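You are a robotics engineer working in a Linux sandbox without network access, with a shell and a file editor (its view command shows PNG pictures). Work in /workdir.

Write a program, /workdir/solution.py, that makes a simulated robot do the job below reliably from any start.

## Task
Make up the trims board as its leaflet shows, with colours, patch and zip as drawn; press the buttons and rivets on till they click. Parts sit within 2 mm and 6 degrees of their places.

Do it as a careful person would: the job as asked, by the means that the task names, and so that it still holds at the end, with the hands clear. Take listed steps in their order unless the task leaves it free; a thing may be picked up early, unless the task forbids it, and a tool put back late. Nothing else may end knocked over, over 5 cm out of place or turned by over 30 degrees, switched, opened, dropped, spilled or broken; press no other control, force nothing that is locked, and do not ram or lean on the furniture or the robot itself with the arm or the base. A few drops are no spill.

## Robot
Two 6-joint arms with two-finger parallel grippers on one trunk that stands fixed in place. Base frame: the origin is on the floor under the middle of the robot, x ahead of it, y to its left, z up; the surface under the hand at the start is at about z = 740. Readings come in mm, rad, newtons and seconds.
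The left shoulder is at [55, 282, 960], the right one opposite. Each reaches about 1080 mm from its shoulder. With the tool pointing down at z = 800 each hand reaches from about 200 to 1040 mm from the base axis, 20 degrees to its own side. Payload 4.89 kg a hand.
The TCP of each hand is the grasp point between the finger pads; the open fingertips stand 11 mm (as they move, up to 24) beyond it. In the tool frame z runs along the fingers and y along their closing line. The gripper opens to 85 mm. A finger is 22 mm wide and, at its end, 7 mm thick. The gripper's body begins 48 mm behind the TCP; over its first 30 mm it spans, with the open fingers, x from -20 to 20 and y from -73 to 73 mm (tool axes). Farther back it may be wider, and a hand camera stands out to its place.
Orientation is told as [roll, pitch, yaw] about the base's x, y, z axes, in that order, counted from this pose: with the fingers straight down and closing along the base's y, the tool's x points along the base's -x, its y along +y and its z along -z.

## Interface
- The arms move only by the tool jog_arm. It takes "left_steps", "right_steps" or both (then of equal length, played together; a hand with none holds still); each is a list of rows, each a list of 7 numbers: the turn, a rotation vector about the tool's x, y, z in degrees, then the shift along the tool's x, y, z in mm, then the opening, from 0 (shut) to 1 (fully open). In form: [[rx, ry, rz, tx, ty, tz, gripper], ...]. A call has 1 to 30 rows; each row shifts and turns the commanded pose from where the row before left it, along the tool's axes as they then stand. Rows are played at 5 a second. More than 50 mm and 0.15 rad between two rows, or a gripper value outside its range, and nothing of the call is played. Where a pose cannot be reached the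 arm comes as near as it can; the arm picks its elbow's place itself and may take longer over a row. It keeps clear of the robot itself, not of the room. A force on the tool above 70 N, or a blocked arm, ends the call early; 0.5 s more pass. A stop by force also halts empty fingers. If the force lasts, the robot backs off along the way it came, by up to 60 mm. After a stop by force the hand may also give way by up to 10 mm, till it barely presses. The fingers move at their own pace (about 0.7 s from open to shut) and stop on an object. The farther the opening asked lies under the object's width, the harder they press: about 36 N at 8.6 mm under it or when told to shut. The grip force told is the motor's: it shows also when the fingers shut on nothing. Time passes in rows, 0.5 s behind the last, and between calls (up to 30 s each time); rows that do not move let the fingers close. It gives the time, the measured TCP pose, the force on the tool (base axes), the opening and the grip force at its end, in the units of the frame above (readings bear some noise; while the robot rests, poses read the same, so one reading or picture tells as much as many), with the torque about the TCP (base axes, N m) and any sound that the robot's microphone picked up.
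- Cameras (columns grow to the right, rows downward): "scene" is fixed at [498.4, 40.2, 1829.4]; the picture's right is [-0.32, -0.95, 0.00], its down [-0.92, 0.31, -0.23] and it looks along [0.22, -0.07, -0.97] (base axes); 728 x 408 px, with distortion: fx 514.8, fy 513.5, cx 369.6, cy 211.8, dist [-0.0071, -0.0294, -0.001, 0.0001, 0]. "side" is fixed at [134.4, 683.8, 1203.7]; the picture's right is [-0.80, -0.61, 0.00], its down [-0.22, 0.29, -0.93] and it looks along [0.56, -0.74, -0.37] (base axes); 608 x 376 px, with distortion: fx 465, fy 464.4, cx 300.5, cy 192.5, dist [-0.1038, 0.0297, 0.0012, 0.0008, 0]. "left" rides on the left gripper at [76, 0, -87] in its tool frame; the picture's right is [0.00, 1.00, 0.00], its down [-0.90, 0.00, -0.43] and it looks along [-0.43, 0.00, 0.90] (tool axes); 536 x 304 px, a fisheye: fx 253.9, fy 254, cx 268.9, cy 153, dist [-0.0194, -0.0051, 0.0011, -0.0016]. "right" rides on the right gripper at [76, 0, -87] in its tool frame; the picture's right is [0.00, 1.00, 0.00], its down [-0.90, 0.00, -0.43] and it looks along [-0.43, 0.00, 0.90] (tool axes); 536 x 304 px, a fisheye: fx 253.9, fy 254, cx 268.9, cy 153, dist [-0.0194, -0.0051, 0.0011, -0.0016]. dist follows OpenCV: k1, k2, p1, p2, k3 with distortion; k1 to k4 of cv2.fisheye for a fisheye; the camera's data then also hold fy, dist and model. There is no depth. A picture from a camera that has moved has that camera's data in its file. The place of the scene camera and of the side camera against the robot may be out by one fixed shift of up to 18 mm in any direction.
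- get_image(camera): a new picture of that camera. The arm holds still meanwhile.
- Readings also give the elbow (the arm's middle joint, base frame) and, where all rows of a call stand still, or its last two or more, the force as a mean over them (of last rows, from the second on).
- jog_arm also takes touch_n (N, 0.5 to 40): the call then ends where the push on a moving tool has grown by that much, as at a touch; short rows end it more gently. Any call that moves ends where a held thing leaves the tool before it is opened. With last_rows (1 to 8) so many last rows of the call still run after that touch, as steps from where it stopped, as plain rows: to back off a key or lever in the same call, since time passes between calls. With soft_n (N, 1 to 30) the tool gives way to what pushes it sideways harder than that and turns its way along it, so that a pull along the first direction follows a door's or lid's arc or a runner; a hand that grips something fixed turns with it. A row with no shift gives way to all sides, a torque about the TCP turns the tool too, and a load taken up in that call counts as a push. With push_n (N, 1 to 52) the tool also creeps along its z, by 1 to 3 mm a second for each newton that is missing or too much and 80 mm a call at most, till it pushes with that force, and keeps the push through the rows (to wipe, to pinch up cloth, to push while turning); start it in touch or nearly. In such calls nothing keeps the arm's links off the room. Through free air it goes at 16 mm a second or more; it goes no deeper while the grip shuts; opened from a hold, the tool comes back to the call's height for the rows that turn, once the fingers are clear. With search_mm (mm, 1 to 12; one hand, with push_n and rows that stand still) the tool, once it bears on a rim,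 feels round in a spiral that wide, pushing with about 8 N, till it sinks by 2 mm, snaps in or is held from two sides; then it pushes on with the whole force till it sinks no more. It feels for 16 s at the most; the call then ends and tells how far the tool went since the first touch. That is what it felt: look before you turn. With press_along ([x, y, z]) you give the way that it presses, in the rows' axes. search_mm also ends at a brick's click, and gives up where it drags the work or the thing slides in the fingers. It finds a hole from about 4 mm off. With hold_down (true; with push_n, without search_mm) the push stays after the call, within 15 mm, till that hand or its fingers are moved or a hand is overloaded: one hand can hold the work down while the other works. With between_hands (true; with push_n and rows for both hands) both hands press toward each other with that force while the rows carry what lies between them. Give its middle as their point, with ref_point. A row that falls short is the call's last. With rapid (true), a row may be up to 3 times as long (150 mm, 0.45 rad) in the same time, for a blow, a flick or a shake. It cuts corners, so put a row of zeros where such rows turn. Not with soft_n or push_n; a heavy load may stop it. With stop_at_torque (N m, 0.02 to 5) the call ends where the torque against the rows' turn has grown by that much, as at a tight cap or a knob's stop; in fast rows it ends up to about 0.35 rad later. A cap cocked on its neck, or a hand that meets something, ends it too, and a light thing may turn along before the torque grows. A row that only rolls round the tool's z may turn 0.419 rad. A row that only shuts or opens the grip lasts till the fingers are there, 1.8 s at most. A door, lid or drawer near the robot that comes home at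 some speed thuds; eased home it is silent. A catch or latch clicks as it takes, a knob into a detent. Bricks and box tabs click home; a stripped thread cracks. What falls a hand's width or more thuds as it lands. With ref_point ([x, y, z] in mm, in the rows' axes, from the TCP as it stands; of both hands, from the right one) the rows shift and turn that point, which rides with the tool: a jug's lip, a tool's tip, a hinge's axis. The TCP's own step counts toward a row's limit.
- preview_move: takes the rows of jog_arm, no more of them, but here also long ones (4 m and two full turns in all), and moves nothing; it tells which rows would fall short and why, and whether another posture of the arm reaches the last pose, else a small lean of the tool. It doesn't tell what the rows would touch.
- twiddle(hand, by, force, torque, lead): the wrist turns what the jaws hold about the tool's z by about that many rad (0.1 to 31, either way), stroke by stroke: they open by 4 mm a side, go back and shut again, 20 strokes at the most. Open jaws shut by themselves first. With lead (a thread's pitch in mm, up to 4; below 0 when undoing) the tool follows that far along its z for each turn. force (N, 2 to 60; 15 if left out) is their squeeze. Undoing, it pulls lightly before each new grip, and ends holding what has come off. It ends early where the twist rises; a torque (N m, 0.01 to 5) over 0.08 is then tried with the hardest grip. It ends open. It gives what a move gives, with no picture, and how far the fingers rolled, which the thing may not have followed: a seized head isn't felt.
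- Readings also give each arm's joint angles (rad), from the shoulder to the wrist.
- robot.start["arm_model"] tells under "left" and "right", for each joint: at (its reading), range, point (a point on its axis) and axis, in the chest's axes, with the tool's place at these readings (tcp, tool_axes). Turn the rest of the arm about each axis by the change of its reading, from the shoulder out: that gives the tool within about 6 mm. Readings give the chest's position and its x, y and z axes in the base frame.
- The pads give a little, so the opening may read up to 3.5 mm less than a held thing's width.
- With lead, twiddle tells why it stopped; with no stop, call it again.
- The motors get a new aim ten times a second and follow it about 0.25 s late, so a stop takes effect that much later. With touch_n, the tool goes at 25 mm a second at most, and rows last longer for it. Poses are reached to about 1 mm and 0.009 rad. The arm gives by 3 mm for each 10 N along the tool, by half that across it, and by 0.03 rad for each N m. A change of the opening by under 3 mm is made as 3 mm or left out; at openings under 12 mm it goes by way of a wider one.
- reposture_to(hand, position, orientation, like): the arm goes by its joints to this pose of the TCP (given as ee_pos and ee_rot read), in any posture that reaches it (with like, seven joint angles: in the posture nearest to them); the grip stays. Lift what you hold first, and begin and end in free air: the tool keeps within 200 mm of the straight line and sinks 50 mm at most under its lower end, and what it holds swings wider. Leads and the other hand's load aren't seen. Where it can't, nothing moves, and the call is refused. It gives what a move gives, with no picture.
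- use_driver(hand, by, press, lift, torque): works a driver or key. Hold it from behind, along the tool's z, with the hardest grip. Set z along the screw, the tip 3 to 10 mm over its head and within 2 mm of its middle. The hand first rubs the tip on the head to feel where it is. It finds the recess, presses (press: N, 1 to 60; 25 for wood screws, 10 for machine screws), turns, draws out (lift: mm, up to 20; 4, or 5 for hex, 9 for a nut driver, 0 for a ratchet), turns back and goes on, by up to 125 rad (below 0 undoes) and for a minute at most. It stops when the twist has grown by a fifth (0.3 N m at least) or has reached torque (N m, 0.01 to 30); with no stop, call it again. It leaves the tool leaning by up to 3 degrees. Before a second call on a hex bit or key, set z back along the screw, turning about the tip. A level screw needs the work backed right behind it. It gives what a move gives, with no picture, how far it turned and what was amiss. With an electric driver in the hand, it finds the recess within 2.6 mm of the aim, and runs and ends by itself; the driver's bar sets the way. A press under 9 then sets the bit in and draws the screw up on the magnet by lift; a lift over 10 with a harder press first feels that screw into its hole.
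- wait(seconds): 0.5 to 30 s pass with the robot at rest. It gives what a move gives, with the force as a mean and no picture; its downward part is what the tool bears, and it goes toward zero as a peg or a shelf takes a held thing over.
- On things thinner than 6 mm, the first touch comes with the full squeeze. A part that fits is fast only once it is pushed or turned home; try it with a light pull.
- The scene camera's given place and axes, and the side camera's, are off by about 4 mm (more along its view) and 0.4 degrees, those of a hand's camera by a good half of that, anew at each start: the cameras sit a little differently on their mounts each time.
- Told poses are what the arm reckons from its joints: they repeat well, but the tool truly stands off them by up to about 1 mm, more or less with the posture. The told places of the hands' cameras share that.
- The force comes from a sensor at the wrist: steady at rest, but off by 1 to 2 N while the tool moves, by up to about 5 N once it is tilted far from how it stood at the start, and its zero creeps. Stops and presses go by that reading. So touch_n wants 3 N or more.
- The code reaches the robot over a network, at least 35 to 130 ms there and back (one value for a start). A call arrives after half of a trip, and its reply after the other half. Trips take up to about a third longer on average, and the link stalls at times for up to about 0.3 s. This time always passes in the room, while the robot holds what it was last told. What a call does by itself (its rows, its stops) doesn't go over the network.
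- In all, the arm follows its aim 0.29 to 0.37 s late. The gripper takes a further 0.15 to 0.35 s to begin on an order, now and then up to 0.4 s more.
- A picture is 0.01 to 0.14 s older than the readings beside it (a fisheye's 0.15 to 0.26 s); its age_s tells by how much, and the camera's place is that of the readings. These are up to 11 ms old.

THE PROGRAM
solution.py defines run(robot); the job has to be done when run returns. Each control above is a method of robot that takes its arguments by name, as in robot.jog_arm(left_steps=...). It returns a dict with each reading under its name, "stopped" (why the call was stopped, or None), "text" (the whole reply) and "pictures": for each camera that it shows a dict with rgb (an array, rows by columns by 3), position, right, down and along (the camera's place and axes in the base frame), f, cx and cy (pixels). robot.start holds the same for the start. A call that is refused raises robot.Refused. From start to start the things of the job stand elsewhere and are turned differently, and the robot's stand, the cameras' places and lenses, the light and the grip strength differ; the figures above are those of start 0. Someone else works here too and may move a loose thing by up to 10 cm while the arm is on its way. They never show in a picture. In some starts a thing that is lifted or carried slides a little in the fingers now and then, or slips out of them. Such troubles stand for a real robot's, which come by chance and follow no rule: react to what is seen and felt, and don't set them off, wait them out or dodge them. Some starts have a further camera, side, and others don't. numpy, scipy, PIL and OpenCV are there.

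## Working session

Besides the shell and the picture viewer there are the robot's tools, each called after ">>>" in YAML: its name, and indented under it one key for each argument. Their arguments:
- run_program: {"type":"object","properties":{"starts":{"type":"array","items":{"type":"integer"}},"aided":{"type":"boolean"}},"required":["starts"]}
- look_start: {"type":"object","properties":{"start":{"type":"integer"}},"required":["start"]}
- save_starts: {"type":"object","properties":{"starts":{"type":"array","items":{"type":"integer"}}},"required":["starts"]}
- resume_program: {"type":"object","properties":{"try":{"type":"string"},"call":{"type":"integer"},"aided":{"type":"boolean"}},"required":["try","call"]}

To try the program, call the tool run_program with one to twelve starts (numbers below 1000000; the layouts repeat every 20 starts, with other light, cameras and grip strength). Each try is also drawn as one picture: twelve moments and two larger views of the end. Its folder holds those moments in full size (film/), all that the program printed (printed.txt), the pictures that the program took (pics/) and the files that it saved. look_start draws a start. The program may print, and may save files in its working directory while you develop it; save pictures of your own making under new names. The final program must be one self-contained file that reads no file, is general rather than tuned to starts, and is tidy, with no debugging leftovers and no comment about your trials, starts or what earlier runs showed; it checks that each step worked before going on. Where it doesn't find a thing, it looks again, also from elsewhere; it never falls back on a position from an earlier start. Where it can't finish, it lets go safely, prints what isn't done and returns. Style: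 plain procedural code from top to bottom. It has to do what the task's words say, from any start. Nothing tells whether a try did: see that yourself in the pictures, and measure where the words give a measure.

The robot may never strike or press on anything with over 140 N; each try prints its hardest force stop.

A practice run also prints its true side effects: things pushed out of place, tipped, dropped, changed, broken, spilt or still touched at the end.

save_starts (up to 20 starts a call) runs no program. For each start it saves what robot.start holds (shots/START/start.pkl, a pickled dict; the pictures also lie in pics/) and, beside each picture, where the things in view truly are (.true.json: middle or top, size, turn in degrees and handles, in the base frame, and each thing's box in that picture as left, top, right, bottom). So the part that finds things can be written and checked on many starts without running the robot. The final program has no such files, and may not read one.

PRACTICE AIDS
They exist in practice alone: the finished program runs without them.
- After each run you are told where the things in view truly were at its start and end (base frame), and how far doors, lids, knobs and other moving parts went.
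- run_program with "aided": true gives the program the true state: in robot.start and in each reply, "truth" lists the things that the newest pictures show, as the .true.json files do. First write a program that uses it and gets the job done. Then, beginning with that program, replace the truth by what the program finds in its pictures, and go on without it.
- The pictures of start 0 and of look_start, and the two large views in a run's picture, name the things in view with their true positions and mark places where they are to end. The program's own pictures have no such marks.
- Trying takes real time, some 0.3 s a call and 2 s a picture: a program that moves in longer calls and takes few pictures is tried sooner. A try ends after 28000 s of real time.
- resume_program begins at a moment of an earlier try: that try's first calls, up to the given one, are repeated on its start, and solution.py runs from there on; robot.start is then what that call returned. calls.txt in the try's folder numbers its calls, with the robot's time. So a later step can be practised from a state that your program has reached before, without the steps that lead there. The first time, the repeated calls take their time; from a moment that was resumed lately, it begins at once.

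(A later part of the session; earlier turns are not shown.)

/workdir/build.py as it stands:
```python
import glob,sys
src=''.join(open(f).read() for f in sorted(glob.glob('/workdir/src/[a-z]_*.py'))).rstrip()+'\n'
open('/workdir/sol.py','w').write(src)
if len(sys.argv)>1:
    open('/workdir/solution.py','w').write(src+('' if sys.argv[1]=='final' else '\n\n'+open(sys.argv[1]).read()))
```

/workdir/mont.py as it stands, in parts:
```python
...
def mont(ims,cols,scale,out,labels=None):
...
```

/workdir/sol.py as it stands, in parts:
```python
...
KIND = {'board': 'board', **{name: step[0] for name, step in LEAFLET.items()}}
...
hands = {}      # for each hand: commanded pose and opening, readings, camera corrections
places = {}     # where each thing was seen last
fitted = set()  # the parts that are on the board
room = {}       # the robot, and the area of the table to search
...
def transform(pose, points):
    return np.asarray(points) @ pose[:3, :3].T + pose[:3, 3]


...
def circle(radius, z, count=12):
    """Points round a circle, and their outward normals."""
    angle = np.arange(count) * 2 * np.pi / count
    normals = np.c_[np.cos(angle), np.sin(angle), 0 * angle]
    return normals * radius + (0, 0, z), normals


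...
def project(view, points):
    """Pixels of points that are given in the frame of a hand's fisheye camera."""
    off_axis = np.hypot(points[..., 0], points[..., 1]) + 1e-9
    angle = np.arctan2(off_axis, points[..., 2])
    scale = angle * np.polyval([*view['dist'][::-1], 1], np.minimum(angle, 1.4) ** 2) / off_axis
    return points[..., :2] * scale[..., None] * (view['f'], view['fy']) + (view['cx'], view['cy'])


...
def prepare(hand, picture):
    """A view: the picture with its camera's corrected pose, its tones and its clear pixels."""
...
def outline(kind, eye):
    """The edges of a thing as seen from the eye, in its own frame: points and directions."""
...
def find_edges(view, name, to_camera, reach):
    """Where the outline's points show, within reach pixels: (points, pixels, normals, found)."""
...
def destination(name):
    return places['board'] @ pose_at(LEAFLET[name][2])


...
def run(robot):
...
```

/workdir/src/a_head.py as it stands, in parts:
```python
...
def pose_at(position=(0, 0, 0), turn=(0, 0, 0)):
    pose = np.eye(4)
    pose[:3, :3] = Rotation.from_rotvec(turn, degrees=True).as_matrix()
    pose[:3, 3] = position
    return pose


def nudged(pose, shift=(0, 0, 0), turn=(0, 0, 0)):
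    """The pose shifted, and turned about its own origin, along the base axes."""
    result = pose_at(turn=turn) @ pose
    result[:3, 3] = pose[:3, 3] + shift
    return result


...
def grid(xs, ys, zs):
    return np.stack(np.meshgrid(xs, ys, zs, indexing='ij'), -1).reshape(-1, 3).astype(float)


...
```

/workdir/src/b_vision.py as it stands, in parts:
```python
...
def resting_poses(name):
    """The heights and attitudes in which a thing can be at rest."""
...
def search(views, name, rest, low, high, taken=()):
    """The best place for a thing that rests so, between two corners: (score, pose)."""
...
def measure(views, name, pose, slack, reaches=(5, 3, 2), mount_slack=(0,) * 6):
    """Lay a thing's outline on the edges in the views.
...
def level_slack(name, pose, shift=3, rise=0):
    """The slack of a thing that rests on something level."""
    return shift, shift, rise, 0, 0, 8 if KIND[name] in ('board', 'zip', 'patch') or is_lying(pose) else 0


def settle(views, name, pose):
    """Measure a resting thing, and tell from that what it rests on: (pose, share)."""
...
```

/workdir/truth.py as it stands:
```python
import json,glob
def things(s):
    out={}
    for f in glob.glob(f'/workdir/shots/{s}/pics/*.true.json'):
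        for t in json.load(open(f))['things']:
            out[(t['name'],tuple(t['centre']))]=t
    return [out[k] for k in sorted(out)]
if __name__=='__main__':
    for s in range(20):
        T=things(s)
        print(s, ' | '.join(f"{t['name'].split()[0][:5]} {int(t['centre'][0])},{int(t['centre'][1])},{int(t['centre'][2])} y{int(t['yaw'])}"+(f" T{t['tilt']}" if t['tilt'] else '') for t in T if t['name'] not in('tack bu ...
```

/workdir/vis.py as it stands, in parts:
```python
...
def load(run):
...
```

View /workdir/runs/010_start5/film.png

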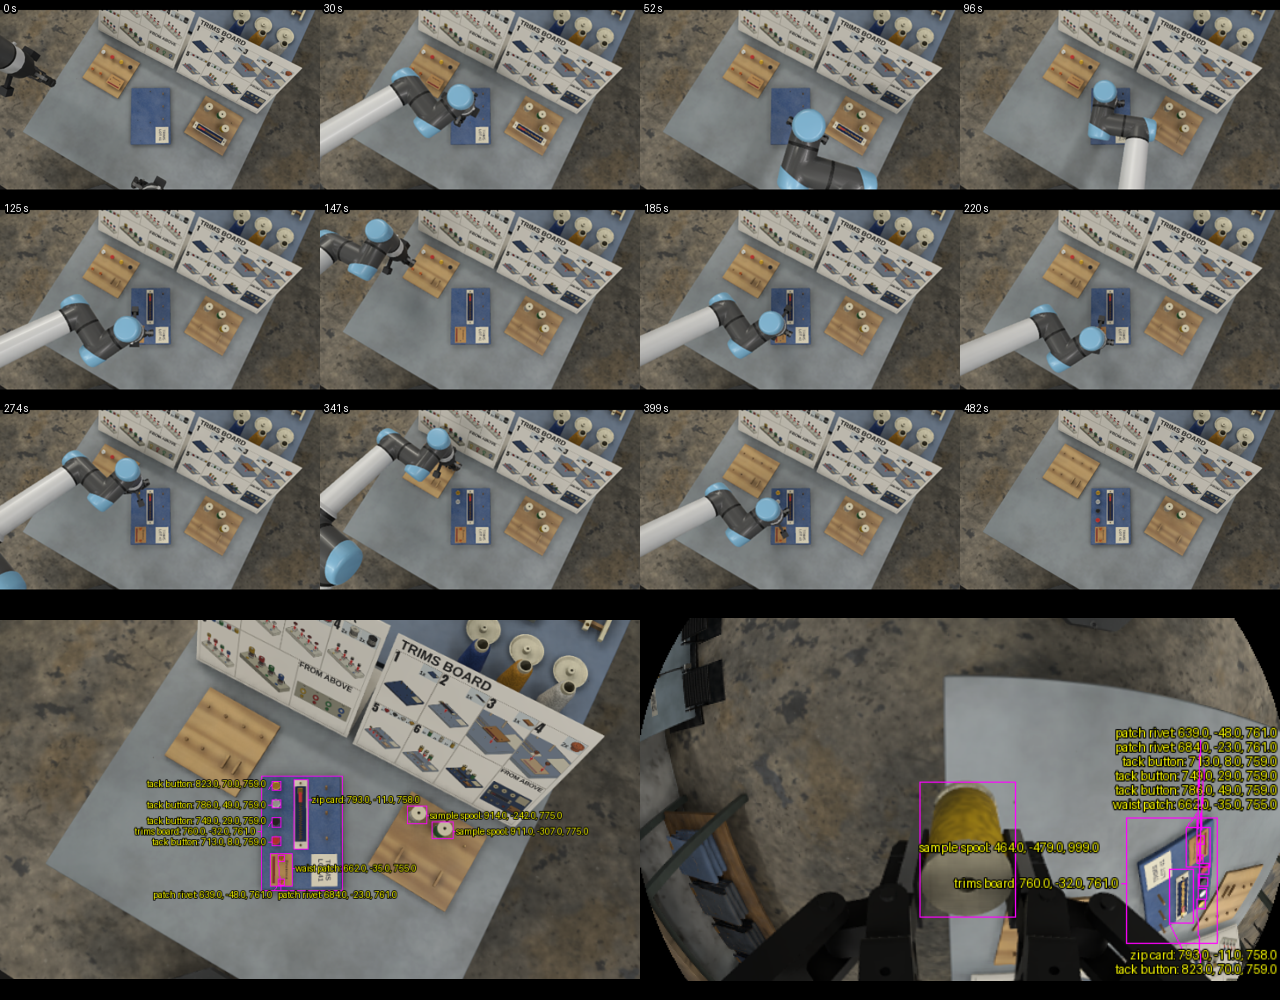

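```bash
cd /workdir && cat > lg.py <<'EOF'
import subprocess;subprocess.run(['python3','/workdir/build.py'])
import sol,glob,pickle,time,sys,os
from sol import *
from mont import mont
np.set_printoptions(suppress=True, precision=2, linewidth=200)
TN={'board':'trims board','zip':'zip card','patch':'waist patch','rivet':'patch rivet','button':'tack button','spool':'sample spool'}
def getlog(run): return pickle.load(open(f'/workdir/runs/{run}/log.pkl','rb'))
def view_of(e):
    hands[e['hand']]=dict(e['state']);places.clear();places.update(e['places']);fitted.clear();fitted.update(e['fitted']);room['area']=e['area']
    return prepare(e['hand'],dict(e['pic'],rgb=cv2.imdecode(e['png'],1)))
def draw(v,name,pose,half=None,k=4,pts=True):
    tc=inv(v['camera'])@pose;P,_=outline(KIND[name],inv(tc)[:3,3])[:2];uv=project(v,transform(tc,P))
    c=(uv.min(0)+uv.max(0))/2;half=half or int(abs(uv-c).max()+10);o=np.round(c).astype(int)-half
    im=cv2.getRectSubPix(v['rgb'],(2*half+1,)*2,tuple(map(float,np.round(c))));im=cv2.resize(im,None,fx=k,fy=k,interpolation=cv2.INTER_CUBIC)
    if pts:
        for q in uv: cv2.circle(im,tuple(map(int,(q-o+.5)*k)),1,(0,255,0),-1)
        E=find_edges(v,name,tc,2)
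        for q,f in zip(E[1],E[3]):
            if f: cv2.circle(im,tuple(map(int,(q-o+.5)*k)),1,(255,0,255),-1)
    return np.ascontiguousarray(im[::-1,::-1])
def true_of(e,name,near):
    c=[t for t in e['truth'] or [] if t['name']==TN[KIND[name]]]
    return min(c,key=lambda t:norm(t['centre']-near)) if c else None
EOF
cat mont.py; grep -v "press z" runs/010_start0/dev.txt | cut -c1-170
```

```text
import sys,pickle,cv2,numpy as np
def mont(ims,cols,scale,out,labels=None):
    o=[]
    for i,im in enumerate(ims):
        if im.ndim==2: im=np.dstack([im]*3)
        im=cv2.resize(np.ascontiguousarray(np.clip(im,0,255).astype(np.uint8)[:,:,::-1]),None,fx=scale,fy=scale,interpolation=cv2.INTER_CUBIC if scale>=1 else cv2.INTER_AREA)
        if labels: cv2.putText(im,str(labels[i]),(3,14),0,0.5,(0,255,255),1)
        o.append(im)
    H=max(i.shape[0] for i in o);W=max(i.shape[1] for i in o)
    o=[cv2.copyMakeBorder(i,0,H-i.shape[0],0,W-i.shape[1],0) for i in o]
    while len(o)%cols:o.append(np.zeros_like(o[0]))
    cv2.imwrite(out,np.vstack([np.hstack(o[i:i+cols]) for i in range(0,len(o),cols)]))
if __name__=='__main__':
    L=pickle.load(open(sys.argv[1]+'/log.pkl','rb'))
    idx=eval(sys.argv[2])
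    mont([L[i]['rgb'][::-1,::-1] if L[i]['cam'] in('left','right') else L[i]['rgb'] for i in idx],int(sys.argv[3]),float(sys.argv[4]),'v/a.png' if len(sys.argv)<6 else sys.argv[5],[f"{i} {L[i]['tag']}" for i in idx])
  21.6 calibrated right 0.99 [-0.51 -1.77  4.01]
  38.0 calibrated left 0.99 [ 4.3  -1.87 -0.74]
  53.8 survey pic 13 []
  53.8 == zip
  77.9   approach pic 15 right [ 0.    0.   93.46] sh 0.98 true-est [0.26 0.21 2.5 ] z 761.0 tilt 0
  84.0   picked gap 31.8
  91.0   load pic 16 slip [-0.21  0.04  0.02] [ 0.02 -0.59 -0.25] sh 0.82 true-est [-0.   -0.05  3.29] z 835.0 tilt 0
  91.0   board True [0.23 0.44] 0.17 sh 1.00
  93.8   load pic 17 slip [ 0.31 -0.04 -0.25] [-0.    0.5   0.01] sh 0.93 true-est [0.05 0.18 2.84] z 783.0 tilt 1
  93.8   board True [-0.19 -0.28] 0.01 sh 1.00
 100.7   thread True err [-0.03 -0.28  1.97] [0.13 0.1  0.02] F [-0.2  0.3  0. ]
 104.3    new place zip card [657.0, -69.0, 758.0] 92.0 0
 104.3   board True [ 0.   -0.15] 0.01 sh 1.00
 104.3   check pic 18 [-0.21 -0.02 -0.  ] sh 1.00 true-est [-0.35  0.    2.5 ] z 758.0 tilt 0
 104.3 == patch
 113.0    new place disc board [810.0, 250.0, 441.0] -90.0 0
 115.8   approach pic 20 left [   0.      0.   -106.31] sh 0.84 true-est [-0.27  0.69 -0.5 ] z 758.0 tilt 0
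 121.9   picked gap 50.0
 130.2   load pic 21 slip [-0.    0.28 -0.09] [-0.01 -0.21  0.02] sh 0.98 true-est [0.42 0.06 0.58] z 831.0 tilt 0
 130.2   board True [-0.76  0.33] -0.08 sh 1.00
 133.9   load pic 22 slip [ 0.72  0.11 -0.06] [ 0.04  0.48 -0.08] sh 0.89 true-est [-0.12 -0.74  0.45] z 777.0 tilt 1
 133.9   board True [-0.18  0.18] -0.07 sh 1.00
 140.0   thread True err [0.06 0.24 2.26] [ 0.24 -0.08  0.02] F [ 0.4 -0.1 -0.1]
 143.8    new place waist patch [696.0, 59.0, 755.0] 92.0 0
 143.8   board True [-0.19 -0.04] 0.05 sh 1.00
 143.8   check pic 23 [ 0.38 -0.18 -0.  ] sh 0.99 true-est [ 1.03 -0.8  -0.5 ] z 755.0 tilt 0
 143.8 == first rivet
 152.0   approach pic 25 left [ 0.  0. -0.] sh 1.00 true-est [ 0.11 -0.06 -0.5 ] z 759.0 tilt 0
 158.3   picked gap 13.7
 162.4   load pic 26 slip [-0.56  0.04  0.  ] [0. 0. 0.] sh 0.65 true-est [ 0.38  0.27 -0.1 ] z 835.0 tilt 0
 162.4   board True [0.31 0.18] -0.05 sh 1.00
 165.2   load pic 27 slip [0.49 0.01 0.  ] [0. 0. 0.] sh 0.62 true-est [ 0.39 -0.33 -0.4 ] z 778.0 tilt 0
 165.2   board True [0.26 0.13] 0.00 sh 0.96
 171.5   thread True err [-0.12 -0.35  1.5 ] [ 0.18 -0.22 -0.11] F [-0.5  0.8  6. ]
 175.5    new place patch rivet [696.0, 34.0, 762.0] -104.0 0
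 175.5   board True [-0.22 -0.1 ] 0.07 sh 0.98
 175.5   check pic 28 [-0.86 -0.04  0.  ] sh 0.96 true-est [-0.15 -0.04  1.5 ] z 762.0 tilt 0
 185.1     ['press_home', 'move'] ['heard: snap']
 190.0   board True [0.05 0.18] -0.00 sh 1.00
 190.0   check pic 29 [-0.05  0.02 -0.  ] sh 1.00 true-est [-0.2  -0.22  0.5 ] z 761.0 tilt 0
 190.0 == second rivet
 197.9   approach pic 31 left [ 0.  0. -0.] sh 1.00 true-est [-0.05 -0.53 -0.5 ] z 759.0 tilt 0
 204.6   picked gap 13.7
 208.6   load pic 32 slip [-0.51  0.06  0.  ] [0. 0. 0.] sh 0.67 true-est [-0.38  0.39  0.2 ] z 835.0 tilt 1
 208.6   board True [-0.65 -0.28] 0.02 sh 1.00
 211.6   load pic 33 slip [ 0.06 -0.    0.  ] [0. 0. 0.] sh 0.68 true-est [-0.08  0.51  0.  ] z 778.0 tilt 1
 211.6   board True [ 0.03 -0.18] -0.04 sh 1.00
 217.8   thread True err [ 0.7  -0.29  1.2 ] [ 0.05  0.1  -0.17] F [-1.7  1.   5.7]
 221.9    new place patch rivet [695.0, 86.0, 762.0] -44.0 0
 221.9   board True [0.17 0.38] 0.06 sh 1.00
 221.9   check pic 34 [-0.97 -0.62 -0.  ] sh 0.98 true-est [ 1.06 -0.14  1.5 ] z 762.0 tilt 0
 231.5     ['press_home', 'move'] ['heard: snap']
 236.1   board True [-0.18 -0.23] -0.08 sh 1.00
 236.1   check pic 35 [-0.41 -0.21 -0.  ] sh 0.92 true-est [0.08 0.15 0.5 ] z 761.0 tilt 0
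 236.1 == gold button
 243.2   approach pic 37 left [0. 0. 0.] sh 1.00 true-est [-0.85 -0.54  0.  ] z 761.0 tilt 0
 249.3   picked gap 19.6
 253.8   load pic 38 slip [-0.52  0.02  0.  ] [0. 0. 0.] sh 1.00 true-est [-0.29  0.45  0.4 ] z 833.0 tilt 0
 253.8   board True [1.73 0.36] 0.03 sh 1.00
 256.6   load pic 39 slip [1.26 0.04 0.  ] [0. 0. 0.] sh 0.88 true-est [-1.    0.56  0.3 ] z 779.0 tilt 0
 256.6   board True [ 0.51 -0.1 ] -0.05 sh 1.00
 263.2   thread True err [-0.2  -0.67  1.1 ] [ 0.28 -0.14  0.37] F [-0.1  0.3  6. ]
 267.1    new place tack button [715.0, -131.0, 761.0] -153.0 0
 267.1   board True [-0.37  0.41] -0.06 sh 1.00
 267.1   check pic 40 [-1.21  0.02 -0.  ] sh 0.81 true-est [-0.72  0.02  2.  ] z 761.0 tilt 0
 275.1     ['press_home', 'move'] ['heard: snap']
 279.7   board True [-0.21  0.18] 0.00 sh 1.00
 279.7   check pic 41 [-1.24  0.19  0.  ] sh 0.73 true-est [-0.52 -0.16  0.  ] z 759.0 tilt 0
 279.7 == silver button
 287.4   approach pic 43 left [ 0.  0. -0.] sh 0.92 true-est [-0.96  0.3   0.  ] z 761.0 tilt 0
 293.9   picked gap 19.6
 298.6   load pic 44 slip [0.69 0.06 0.  ] [0. 0. 0.] sh 0.88 true-est [-1.43  0.86  0.  ] z 835.0 tilt 0
 298.6   board True [-0.53 -0.13] 0.12 sh 1.00
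 301.5   load pic 45 slip [0.12 0.06 0.  ] [0. 0. 0.] sh 0.60 true-est [-1.15  0.98  0.2 ] z 780.0 tilt 0
 301.5   board True [0.16 0.08] -0.05 sh 1.00
 308.4   thread True err [ 0.35 -0.56  1.  ] [-0.09 -0.3   0.04] F [ 1.9 -1.2  5.8]
 312.8    new place tack button [713.0, -89.0, 761.0] -143.0 0
 312.8   board True [-0.24  0.14] -0.02 sh 1.00
 312.8   check pic 46 [-1.21  0.17  0.01] sh 0.83 true-est [-0.66 -0.28  2.  ] z 761.0 tilt 0
 322.4     ['press_home', 'move'] ['heard: snap']
 327.1   board True [ 0.26 -0.11] -0.06 sh 1.00
 327.1   check pic 47 [-1.2   0.26  0.  ] sh 0.75 true-est [ 0.15 -0.1   0.  ] z 759.0 tilt 0
 327.1 == black button
 333.9   approach pic 49 left [ 0.  0. -0.] sh 0.97 true-est [-0.14 -0.46  0.  ] z 761.0 tilt 0
 340.0   picked gap 19.6
 343.9   load pic 50 slip [-0.5  -0.03  0.  ] [0. 0. 0.] sh 1.00 true-est [0.27 0.09 0.2 ] z 834.0 tilt 1
 343.9   board True [-0.65  0.06] 0.04 sh 1.00
 346.7   load pic 51 slip [ 0.4  -0.01  0.  ] [0. 0. 0.] sh 1.00 true-est [ 0.06  0.22 -0.2 ] z 779.0 tilt 1
 346.7   board True [ 0.01 -0.13] -0.05 sh 0.96
 353.4   thread True err [ 0.22 -0.48  1.1 ] [ 0.16 -0.01  0.04] F [-0.8  0.5  5.6]
 357.4    new place tack button [712.0, -47.0, 761.0] -152.0 0
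 357.4   board True [-0.09 -0.36] -0.08 sh 0.96
 357.4   check pic 52 [-1.64  0.58 -0.  ] sh 0.94 true-est [0.2  0.43 2.  ] z 761.0 tilt 0
 365.7     ['press_home', 'move'] ['heard: snap']
 370.4   board True [-0.04  0.4 ] 0.08 sh 0.97
 370.4   check pic 53 [-0.85  0.48  0.  ] sh 1.00 true-est [ 0.21 -0.04  0.  ] z 759.0 tilt 0
 370.4 == red button
 377.5   approach pic 55 left [0. 0. 0.] sh 0.98 true-est [-0.49 -0.57  0.  ] z 761.0 tilt 0
 383.6   picked gap 19.6
 387.6   load pic 56 slip [-0.7  -0.02  0.  ] [0. 0. 0.] sh 1.00 true-est [-0.65  0.42  0.4 ] z 834.0 tilt 0
 387.6   board True [-0.58 -0.45] -0.08 sh 1.00
 390.4   load pic 57 slip [0.75 0.11 0.  ] [0. 0. 0.] sh 0.75 true-est [-0.13 -1.04  0.1 ] z 779.0 tilt 0
 390.4   board True [0.07 0.42] 0.02 sh 1.00
 397.1   thread True err [0.33 0.1  1.1 ] [-0.08 -0.15  0.  ] F [0.5 0.8 5. ]
 401.3    new place tack button [710.0, -5.0, 761.0] -43.0 0
 401.3   board True [ 0.02 -0.18] -0.03 sh 1.00
 401.3   check pic 58 [-1.31 -0.18  0.  ] sh 0.83 true-est [-0.03  0.27  2.  ] z 761.0 tilt 0
 411.0     ['press_home', 'move'] ['heard: snap']
 415.6   board True [0.03 0.11] -0.02 sh 1.00
 415.6   check pic 59 [-0.99 -0.3   0.  ] sh 0.96 true-est [-0.07  0.18  0.  ] z 759.0 tilt 0
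 415.6 == yellow spool
 427.0   approach pic 61 right [0. 0. 0.] sh 0.70 true-est [-5.55 -0.01  7.5 ] z 775.0 tilt 0
 434.5   picked gap 31.1
 439.8   load pic 62 slip [0.12 0.1  0.14] [0.12 6.   0.  ] sh 0.55 true-est [1.75 5.27 7.76] z 864.0 tilt 0
 439.8   board True [ 0.67 -0.61] 0.27 sh 1.00
 442.3   load pic 63 slip [0.23 0.24 0.02] [ 0.09  0.08 -0.  ] sh 0.58 true-est [1.44 6.15 7.45] z 831.0 tilt 6
 442.3   board True [ 0.22 -0.27] 0.09 sh 1.00
 449.8     ['thread_on', 'move'] ['stopped in row 5 (right hand): the force on the tool changed by as much as was asked; the commanded ']
 449.8   thread False err [-0.17  0.5  19.96] [ 0.13 -0.14 -0.2 ] F [ 0.7 -0.1  0.4]
 452.5 TROUBLE measure_load the yellow spool is not straight in the fingers pic 64
 457.2 END cpu 36 pics 65 ['green spool', 'white spool', 'yellow spool']
```

```bash
cd /workdir && rm -f v/a.png && cat > t.py <<'EOF'
from lg import *
ims=[];lab=[]
for run in ('010_start5','010_start0'):
    L=getlog(run)
    for i in (60,61,62):
        e=L[i];v=view_of(e);n='yellow spool'
        est=places[n] if n in places else v['tool']@e['state']['load'][1]
        t=true_of(e,n,est[:3,3]);T=pose_at(np.add(t['centre'],(0,0,.5)))
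        p,sh,_=measure([v],n,T,(1,1,0,0,0,0))
        print(run,i,est[:3,3],t['centre'],p[:3,3],sh)
        ims.append(draw(v,n,p,70,3));lab.append(f'{run} {i}')
mont(ims,3,1,'v/a.png',lab)
EOF
python3 t.py
```

```text
010_start5 60 [ 859.91 -345.97  775.5 ] [862.0, -345.0, 775.0] [ 860.74 -345.27  775.5 ] 0.881578947368421
010_start5 61 [ 865.06 -345.27  767.5 ] [862.0, -345.0, 775.0] [ 860.59 -344.84  775.5 ] 0.9078947368421053
010_start5 62 [871.11 -36.51 856.2 ] [867.0, -36.0, 864.0] [865.95 -36.05 864.5 ] 0.96
010_start0 60 [ 776.93 -370.32  775.5 ] [778.0, -370.0, 775.0] [ 778.22 -370.14  775.5 ] 0.881578947368421
010_start0 61 [ 782.75 -370.17  767.5 ] [778.0, -370.0, 775.0] [ 778.12 -369.92  775.5 ] 0.9342105263157895
010_start0 62 [ 598.2  -127.12  856.1 ] [600.0, -122.0, 864.0] [ 600.03 -122.1   864.5 ] 0.9591836734693877
```

View /workdir/v/a.png

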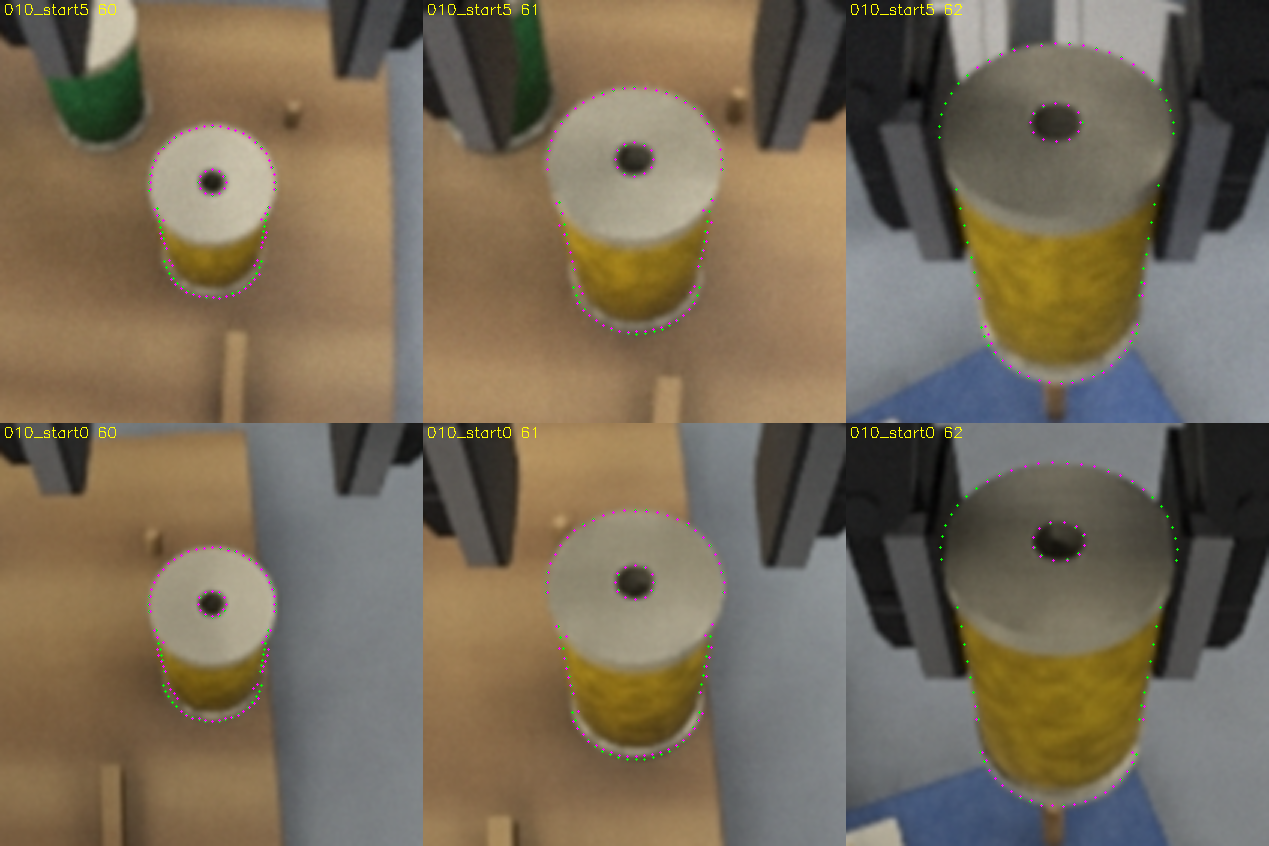

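```bash
cd /workdir && cat > t.py <<'EOF'
from lg import *
for run in ('010_start5','010_start0'):
    L=getlog(run);V=[view_of(L[i]) for i in (60,61)];n='yellow spool'
    m=places[n][:3,3]
    for vs in (V[:1],V):
      for rest in resting_poses(n):
        sc,p=search(vs,n,rest,m-60,m+60)
        q,sh,_=measure(vs,n,p,level_slack(n,p,5,6),(6,4,3))
        r,sh2=settle(vs,n,p)
        print(len(vs),'%.2f'%sc,p[:3,3],q[:3,3],'%.2f'%sh,r[:3,3],'%.2f'%sh2)
EOF
python3 t.py; cat t1.py
```

```text
1 1.00 [ 859.96 -344.22  775.5 ] [ 865.9  -345.24  765.81] 0.83 [ 865.05 -345.27  767.5 ] 0.88
1 1.00 [ 863.56 -344.67  767.5 ] [ 866.36 -345.24  764.84] 0.80 [ 865.06 -345.27  767.5 ] 0.88
1 1.00 [ 859.06 -346.32  781.5 ] [ 865.48 -345.29  766.7 ] 0.86 [ 865.05 -345.27  767.5 ] 0.88
1 0.09 [ 852.01 -335.22  755.3 ] [ 848.33 -330.4   753.19] 0.27 [ 847.65 -330.29  755.3 ] 0.29
1 0.06 [ 865.96 -344.67  763.3 ] [ 861.47 -346.06  761.45] 0.47 [ 860.73 -346.03  763.3 ] 0.42
1 0.05 [ 864.61 -344.67  769.3 ] [ 860.17 -346.29  765.1 ] 0.36 [ 860.66 -346.22  763.3 ] 0.45
2 1.00 [ 860.41 -344.22  775.5 ] [ 865.32 -345.04  768.75] 0.70 [ 865.99 -345.05  767.5 ] 0.70
2 0.99 [ 864.46 -346.17  767.5 ] [ 865.48 -345.04  768.49] 0.70 [ 866.   -345.05  767.5 ] 0.69
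2 1.00 [ 857.71 -345.87  781.5 ] [ 865.22 -345.07  768.91] 0.72 [ 865.99 -345.06  767.5 ] 0.69
2 0.11 [ 852.46 -335.67  755.3 ] [ 851.12 -330.63  754.01] 0.25 [ 850.64 -330.59  755.3 ] 0.25
2 0.10 [ 850.51 -335.37  763.3 ] [ 847.94 -330.01  760.91] 0.25 [ 846.89 -329.91  763.3 ] 0.25
2 0.09 [ 849.31 -335.37  769.3 ] [ 848.17 -330.15  768.47] 0.22 [ 847.53 -330.09  769.3 ] 0.23
1 0.99 [ 776.75 -370.17  775.5 ] [ 783.37 -370.18  766.23] 0.84 [ 782.75 -370.17  767.5 ] 0.84
1 0.99 [ 780.35 -370.62  767.5 ] [ 783.76 -370.18  765.38] 0.83 [ 782.75 -370.17  767.5 ] 0.84
1 0.99 [ 774.8  -369.72  781.5 ] [ 783.02 -370.18  766.96] 0.84 [ 782.74 -370.17  767.5 ] 0.84
1 0.12 [ 770.15 -360.87  755.3 ] [ 765.02 -359.69  753.42] 0.37 [ 762.43 -359.54  755.3 ] 0.37
1 0.10 [ 768.2  -360.12  763.3 ] [ 762.85 -359.77  761.23] 0.15 [ 759.94 -359.11  763.3 ] 0.40
1 0.07 [ 782.75 -370.17  769.3 ] [ 790.34 -370.13  766.43] 0.38 [ 791.88 -370.02  769.3 ] 0.39
2 0.99 [ 777.8  -369.12  775.5 ] [ 782.87 -370.02  768.94] 0.72 [ 783.54 -369.98  767.5 ] 0.69
2 0.99 [ 782.15 -369.72  767.5 ] [ 783.02 -370.02  768.69] 0.72 [ 783.55 -369.99  767.5 ] 0.70
2 0.99 [ 774.95 -368.67  781.5 ] [ 782.78 -370.04  769.1 ] 0.72 [ 783.54 -369.99  767.5 ] 0.69
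2 0.12 [ 770.15 -360.87  755.3 ] [ 767.27 -359.44  751.18] 0.31 [ 765.67 -359.1   755.3 ] 0.32
2 0.11 [ 768.05 -360.42  763.3 ] [ 762.63 -358.83  762.87] 0.29 [ 761.56 -358.72  763.3 ] 0.21
2 0.10 [ 768.65 -358.17  769.3 ] [ 766.84 -355.46  767.79] 0.10 [ 765.67 -355.34  769.3 ] 0.10
from off import *
CAL=pickle.load(open('cal.pkl','rb'))
for r in RUNS[int(sys.argv[1])::2]:
    L=load(r);setup(L);n=int(r.split('start')[1])%20;T=things(n)
    for h in SIDE: hands[h]['mount']=CAL[r,h]
    V=[mkview(p) for p in L if p['tag'] in('survey','mid')];t0=time.time()
    ar=table_area(V);places.clear();places['board']=CAL[r,'left','B']
    for name in ['zip','black button','yellow spool','green spool','silver button','white spool']:
        del DEBUG[1:];P=find(V,name,ar[0],ar[1]-[10,0])
        if P is None: print(n,name,'NONE',DEBUG);continue
        places[name]=P
        t=min([t for t in T if t['name']==TN[KIND[name]]],key=lambda t:norm(t['centre'][:2]-P[:2,3]));e=norm(t['centre']-P[:3,3])
        if e>4 or name in('white spool',): print(n,name,'%.0f'%e,t['centre'][2],' '.join('%d:%.2f/%.2f'%d for d in DEBUG[1:]),'!!' if e>4 else '','%.0fs'%(time.time()-t0),flush=True)
```

```bash
cd /workdir && rm -f v/a.png && cat > t.py <<'EOF'
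from lg import *
from truth import things
print([t for t in things(5) if 'sample' in t['name']][0])
ims=[];lab=[]
for run in ('010_start5','010_start0'):
    L=getlog(run)
    for i in (63,):
        e=L[i];v=view_of(e);n='yellow spool'
        est=places[n] if n in places else v['tool']@e['state']['load'][1]
        v['rgb']=(255*(v['rgb']/255)**.6).astype(np.uint8)
        ims.append(draw(v,n,nudged(est,(0,0,8)),75,4,False));lab.append(f'{run} {i}')
mont(ims,2,1,'v/a.png',lab)
EOF
python3 t.py
```

```text
{'name': 'sample spool', 'centre': [862.0, -345.0, 775.0], 'size': [32.0, 30.0, 55.0], 'yaw': -91.0, 'tilt': 0, 'foot_top_z': [748.0, 803.0], 'box': [25, 168, 45, 190]}
```

View /workdir/v/a.png

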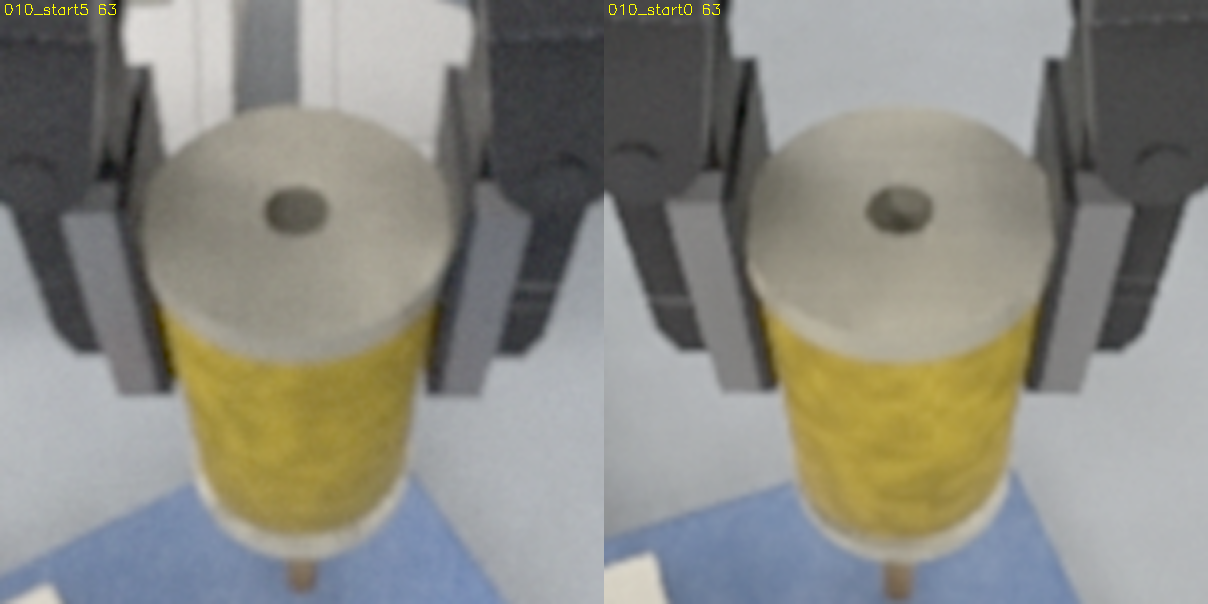

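```bash
cd /workdir && cat > t.py <<'EOF'
from lg import *
from scipy.optimize import least_squares
def groups(eye,P):
    Rf,Rt,Rh,t=P
    def arc(r,z,near,lim=0):
        p,n=circle(r,z,48);f=((eye-p)*n).sum(1)/norm(eye[:2]);k=f>lim if near else f<lim
        return p[k],np.cross((0,0,1),n[k])
    a=np.arctan2(eye[1],eye[0])+np.array([-1,1])*np.arccos(15/norm(eye[:2]))
    fl=np.concatenate([grid(Rt*np.cos(x),Rt*np.sin(x),np.linspace(-17,12,8)) for x in a])
    h=circle(Rh,27.5)
    return dict(top=arc(Rf,27.5,0),under=arc(Rf,27.5-t,1,.3),flank=(fl,np.tile((0,0,1.),(len(fl),1))),junction=arc(Rt,-27.5+t,1,.3),bottom=arc(Rf,-27.5,1,.3),hole=(h[0],np.cross((0,0,1),h[1])))
n='yellow spool'
for run in ('010_start5','010_start0'):
    L=getlog(run)
    for i in (60,61,62):
        e=L[i];v=view_of(e)
        est=places[n] if n in places else v['tool']@e['state']['load'][1]
        t=true_of(e,n,est[:3,3]);T=pose_at(np.add(t['centre'],(0,0,.5)))
        if i==62: T[2,3]=est[2,3]+8
        P=np.array([15.7,14.8,3.3,2.5]);x=np.r_[0,0,P]
        for reach in (4,2,1.5,1.5):
            tc=inv(v['camera'])@nudged(T,(x[0],x[1],0));eye=inv(tc)[:3,3];G=groups(eye,x[2:]);E={}
            for k,g in G.items():
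                sol.outline=lambda *a:g;E[k]=find_edges(v,n,tc,reach)
            def res(x):
                tc=inv(v['camera'])@nudged(T,(x[0],x[1],0));Rf,Rt,Rh,t=x[2:];o=[]
                for k,(p,px,nn,f) in E.items():
                    r,z=dict(top=(Rf,27.5),under=(Rf,27.5-t),flank=(Rt,None),junction=(Rt,t-27.5),bottom=(Rf,-27.5),hole=(Rh,27.5))[k]
                    q=p.copy();q[:,:2]*=r/norm(p[:,:2],axis=1)[:,None]
                    if z: q[:,2]=z
                    o.append(f*((project(v,transform(tc,q))-px)*nn).sum(1))
                return o
            x=least_squares(lambda x:np.concatenate(res(x)),x,loss='cauchy',f_scale=.4).x
        print(run,i,x,[ '%s %.2f'%(k,np.sqrt(np.mean(r**2))) for k,r in zip(E,res(x)) if len(r)])
EOF
python3 t.py
```

```text
010_start5 60 [-1.05 -0.25 15.8  14.15  3.45  2.06] ['top 0.11', 'under 0.18', 'flank 1.18', 'junction 0.26', 'bottom 1.21', 'hole 0.11']
010_start5 61 [-1.24  0.22 15.8  14.63  3.55  3.75] ['top 0.19', 'under 0.71', 'flank 0.95', 'junction 0.24', 'bottom 0.40', 'hole 0.23']
010_start5 62 [-0.81 -0.1  15.99 15.35  3.48  3.72] ['top 0.12', 'under 0.19', 'flank 0.33', 'junction 0.45', 'bottom 0.31', 'hole 0.18']
010_start0 60 [ 0.45 -0.1  15.79 14.17  3.41  1.97] ['top 0.11', 'under 0.14', 'flank 1.34', 'junction 0.29', 'bottom 1.07', 'hole 0.11']
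010_start0 61 [ 0.46  0.13 15.75 14.85  3.42  3.93] ['top 0.27', 'under 0.32', 'flank 1.02', 'junction 0.21', 'bottom 0.39', 'hole 0.41']
010_start0 62 [-0.06 -0.39 16.1  17.22  3.59  3.64] ['top 0.09', 'under 0.16', 'flank 0.00', 'junction 0.66', 'bottom 0.19', 'hole 0.13']
```

```bash
cd /workdir && sed -i 's/Rf,Rt,Rh,t=P/Rf,Rt,Rh,t,Rk=P/; s/grid(Rt\*np.cos(x),Rt\*np.sin(x)/grid(Rk*np.cos(x),Rk*np.sin(x)/; s/\[15.7,14.8,3.3,2.5\]/[15.7,14.8,3.3,3,15.3]/; s/Rf,Rt,Rh,t=x\[2:\]/Rf,Rt,Rh,t,Rk=x[2:]/; s/flank=(Rt,None)/flank=(Rk,None)/' t.py && python3 t.py; cat vis.py | head -40; cat truth.py
```

```text
010_start5 60 [-1.25 -0.25 15.96 13.54  3.43  0.74 15.19] ['top 0.18', 'under 0.18', 'flank 0.72', 'junction 0.24', 'bottom 0.48', 'hole 0.12']
010_start5 61 [-1.34  0.19 15.86 14.21  3.55  3.03 15.27] ['top 0.15', 'under 0.58', 'flank 0.60', 'junction 0.23', 'bottom 0.35', 'hole 0.18']
010_start5 62 [-0.83 -0.1  16.   14.98  3.48  3.66 15.48] ['top 0.12', 'under 0.19', 'flank 0.29', 'junction 0.42', 'bottom 0.29', 'hole 0.19']
010_start0 60 [ 0.3  -0.14 15.91 13.57  3.45  0.94 15.71] ['top 0.15', 'under 0.17', 'flank 0.53', 'junction 0.30', 'bottom 0.43', 'hole 0.10']
010_start0 61 [ 0.32  0.06 15.83 14.46  3.48  3.34 15.38] ['top 0.20', 'under 0.37', 'flank 0.36', 'junction 0.16', 'bottom 0.40', 'hole 0.25']
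010_start0 62 [-0.09 -0.4  16.09 14.92  3.6   3.71 15.56] ['top 0.09', 'under 0.15', 'flank 0.33', 'junction 0.15', 'bottom 0.21', 'hole 0.14']
import pickle,re,json,numpy as np,cv2
from scipy.spatial.transform import Rotation as Rot
from scipy.optimize import least_squares
from scipy.ndimage import map_coordinates
from mont import mont
np.set_printoptions(suppress=True,linewidth=200,precision=3)
R0=np.diag([-1.,1.,-1.])
def rpy(r,p,y): return Rot.from_euler('xyz',[r,p,y]).as_matrix()@R0
def load(run):
    L=pickle.load(open(f'/workdir/runs/{run}/log.pkl','rb'))
    for p in L:
        p['C']=np.array([p['right'],p['down'],p['along']]).T
        u,_,vt=np.linalg.svd(p['C']);p['C']=u@vt
        h=p['cam']
        if h+'_ee_pos' in p['read']:
            g=lambda k:p['read'][h+'_'+k]
            p['t']=np.array(g('ee_pos'));p['R']=rpy(*g('ee_rot'));p['gap']=g('finger_gap');p['q']=g('joint angles')
    return L
def projc(p,X):
    r=np.hypot(X[...,0],X[...,1])+1e-9; th=np.arctan2(r,X[...,2]); k=p['dist']; t2=th*th
    d=th*(1+t2*(k[0]+t2*(k[1]+t2*(k[2]+t2*k[3]))))/r
    return np.stack([p['cx']+p['f']*d*X[...,0],p['cy']+p['fy']*d*X[...,1]],-1)
def proj(p,P,m=np.zeros(6)):
    C=p['C']@Rot.from_rotvec(m[3:]).as_matrix(); o=p['position']+p['C']@m[:3]
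    return projc(p,(P-o)@C)
def Rz(a): return np.array([[np.cos(a),-np.sin(a),0],[np.sin(a),np.cos(a),0],[0,0,1]])
def ortho(p,c,yaw,w,h,res,m=np.zeros(6)):
    xs=np.arange(-w/2,w/2+1e-6,res);ys=np.arange(h/2,-h/2-1e-6,-res)
    X,Y=np.meshgrid(xs,ys);P=np.stack([X,Y,0*X],-1)@Rz(yaw).T+c
    uv=proj(p,P,m).astype(np.float32)
    return cv2.remap(p['rgb'],uv[...,0],uv[...,1],cv2.INTER_CUBIC)
import json,glob
def things(s):
    out={}
    for f in glob.glob(f'/workdir/shots/{s}/pics/*.true.json'):
        for t in json.load(open(f))['things']:
            out[(t['name'],tuple(t['centre']))]=t
    return [out[k] for k in sorted(out)]
if __name__=='__main__':
    for s in range(20):
        T=things(s)
        print(s, ' | '.join(f"{t['name'].split()[0][:5]} {int(t['centre'][0])},{int(t['centre'][1])},{int(t['centre'][2])} y{int(t['yaw'])}"+(f" T{t['tilt']}" if t['tilt'] else '') for t in T if t['name'] not in('tack button','patch rivet')), sum(t['name']=='tack button' for t in T), sum(t['name']=='patch rivet' for t in T))
```

```bash
cd /workdir && rm -f v/a.png && cat > t.py <<'EOF'
from lg import *
ims=[];lab=[]
L=getlog('010_start0')
for i in (25,27,28,29,37,39,40,41,43,45,46,47,49,51,52,53,55,57,58,59):
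    e=L[i];v=view_of(e);n=e['name']
    est=destination(n) if 'check_place' in e['stack'] else places[n] if n in places else v['tool']@e['state']['load'][1]
    t=true_of(e,n,est[:3,3]);print(i,n,t['foot_top_z'],t['size'],est[:3,3])
    v['rgb']=(255*(v['rgb']/255)**.7).astype(np.uint8)
    ims.append(draw(v,n,est,29,5));lab.append(f'{i}')
mont(ims,4,1,'v/a.png',lab)
EOF
python3 t.py
```

```text
25 first rivet [756.0, 763.0] [14.0, 14.0, 7.0] [698.   318.94 759.5 ]
27 first rivet [775.0, 782.0] [14.0, 14.0, 7.0] [696.12  34.31 778.41]
28 first rivet [758.0, 765.0] [14.0, 14.0, 7.0] [696.44  34.09 760.5 ]
29 first rivet [757.0, 764.0] [14.0, 14.0, 7.0] [696.15  34.04 760.5 ]
37 gold button [756.0, 766.0] [20.0, 20.0, 10.0] [774.8  240.44 761.  ]
39 gold button [774.0, 785.0] [20.0, 20.0, 10.0] [ 716.13 -130.65  778.7 ]
40 gold button [755.0, 766.0] [20.0, 20.0, 10.0] [ 716.2  -131.36  759.  ]
41 gold button [754.0, 765.0] [20.0, 20.0, 10.0] [ 715.72 -131.02  759.  ]
43 silver button [756.0, 766.0] [20.0, 20.0, 10.0] [801.69 336.68 761.  ]
45 silver button [775.0, 785.0] [20.0, 20.0, 10.0] [714.03 -88.96 779.8 ]
46 silver button [755.0, 766.0] [20.0, 20.0, 10.0] [713.92 -88.84 759.  ]
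47 silver button [754.0, 765.0] [20.0, 20.0, 10.0] [713.66 -88.72 759.  ]
49 black button [756.0, 766.0] [20.0, 20.0, 10.0] [760.96 192.17 761.  ]
51 black button [774.0, 785.0] [20.0, 20.0, 10.0] [711.68 -46.91 779.2 ]
52 black button [755.0, 766.0] [20.0, 20.0, 10.0] [711.91 -47.   759.  ]
53 black button [754.0, 765.0] [20.0, 20.0, 10.0] [711.8  -47.43 759.  ]
55 red button [756.0, 766.0] [20.0, 20.0, 10.0] [788.48 288.47 761.  ]
57 red button [774.0, 784.0] [20.0, 20.0, 10.0] [709.87  -5.68 778.9 ]
58 red button [755.0, 766.0] [20.0, 20.0, 10.0] [710.    -5.07 759.  ]
59 red button [754.0, 765.0] [20.0, 20.0, 10.0] [710.03  -5.27 759.  ]
```

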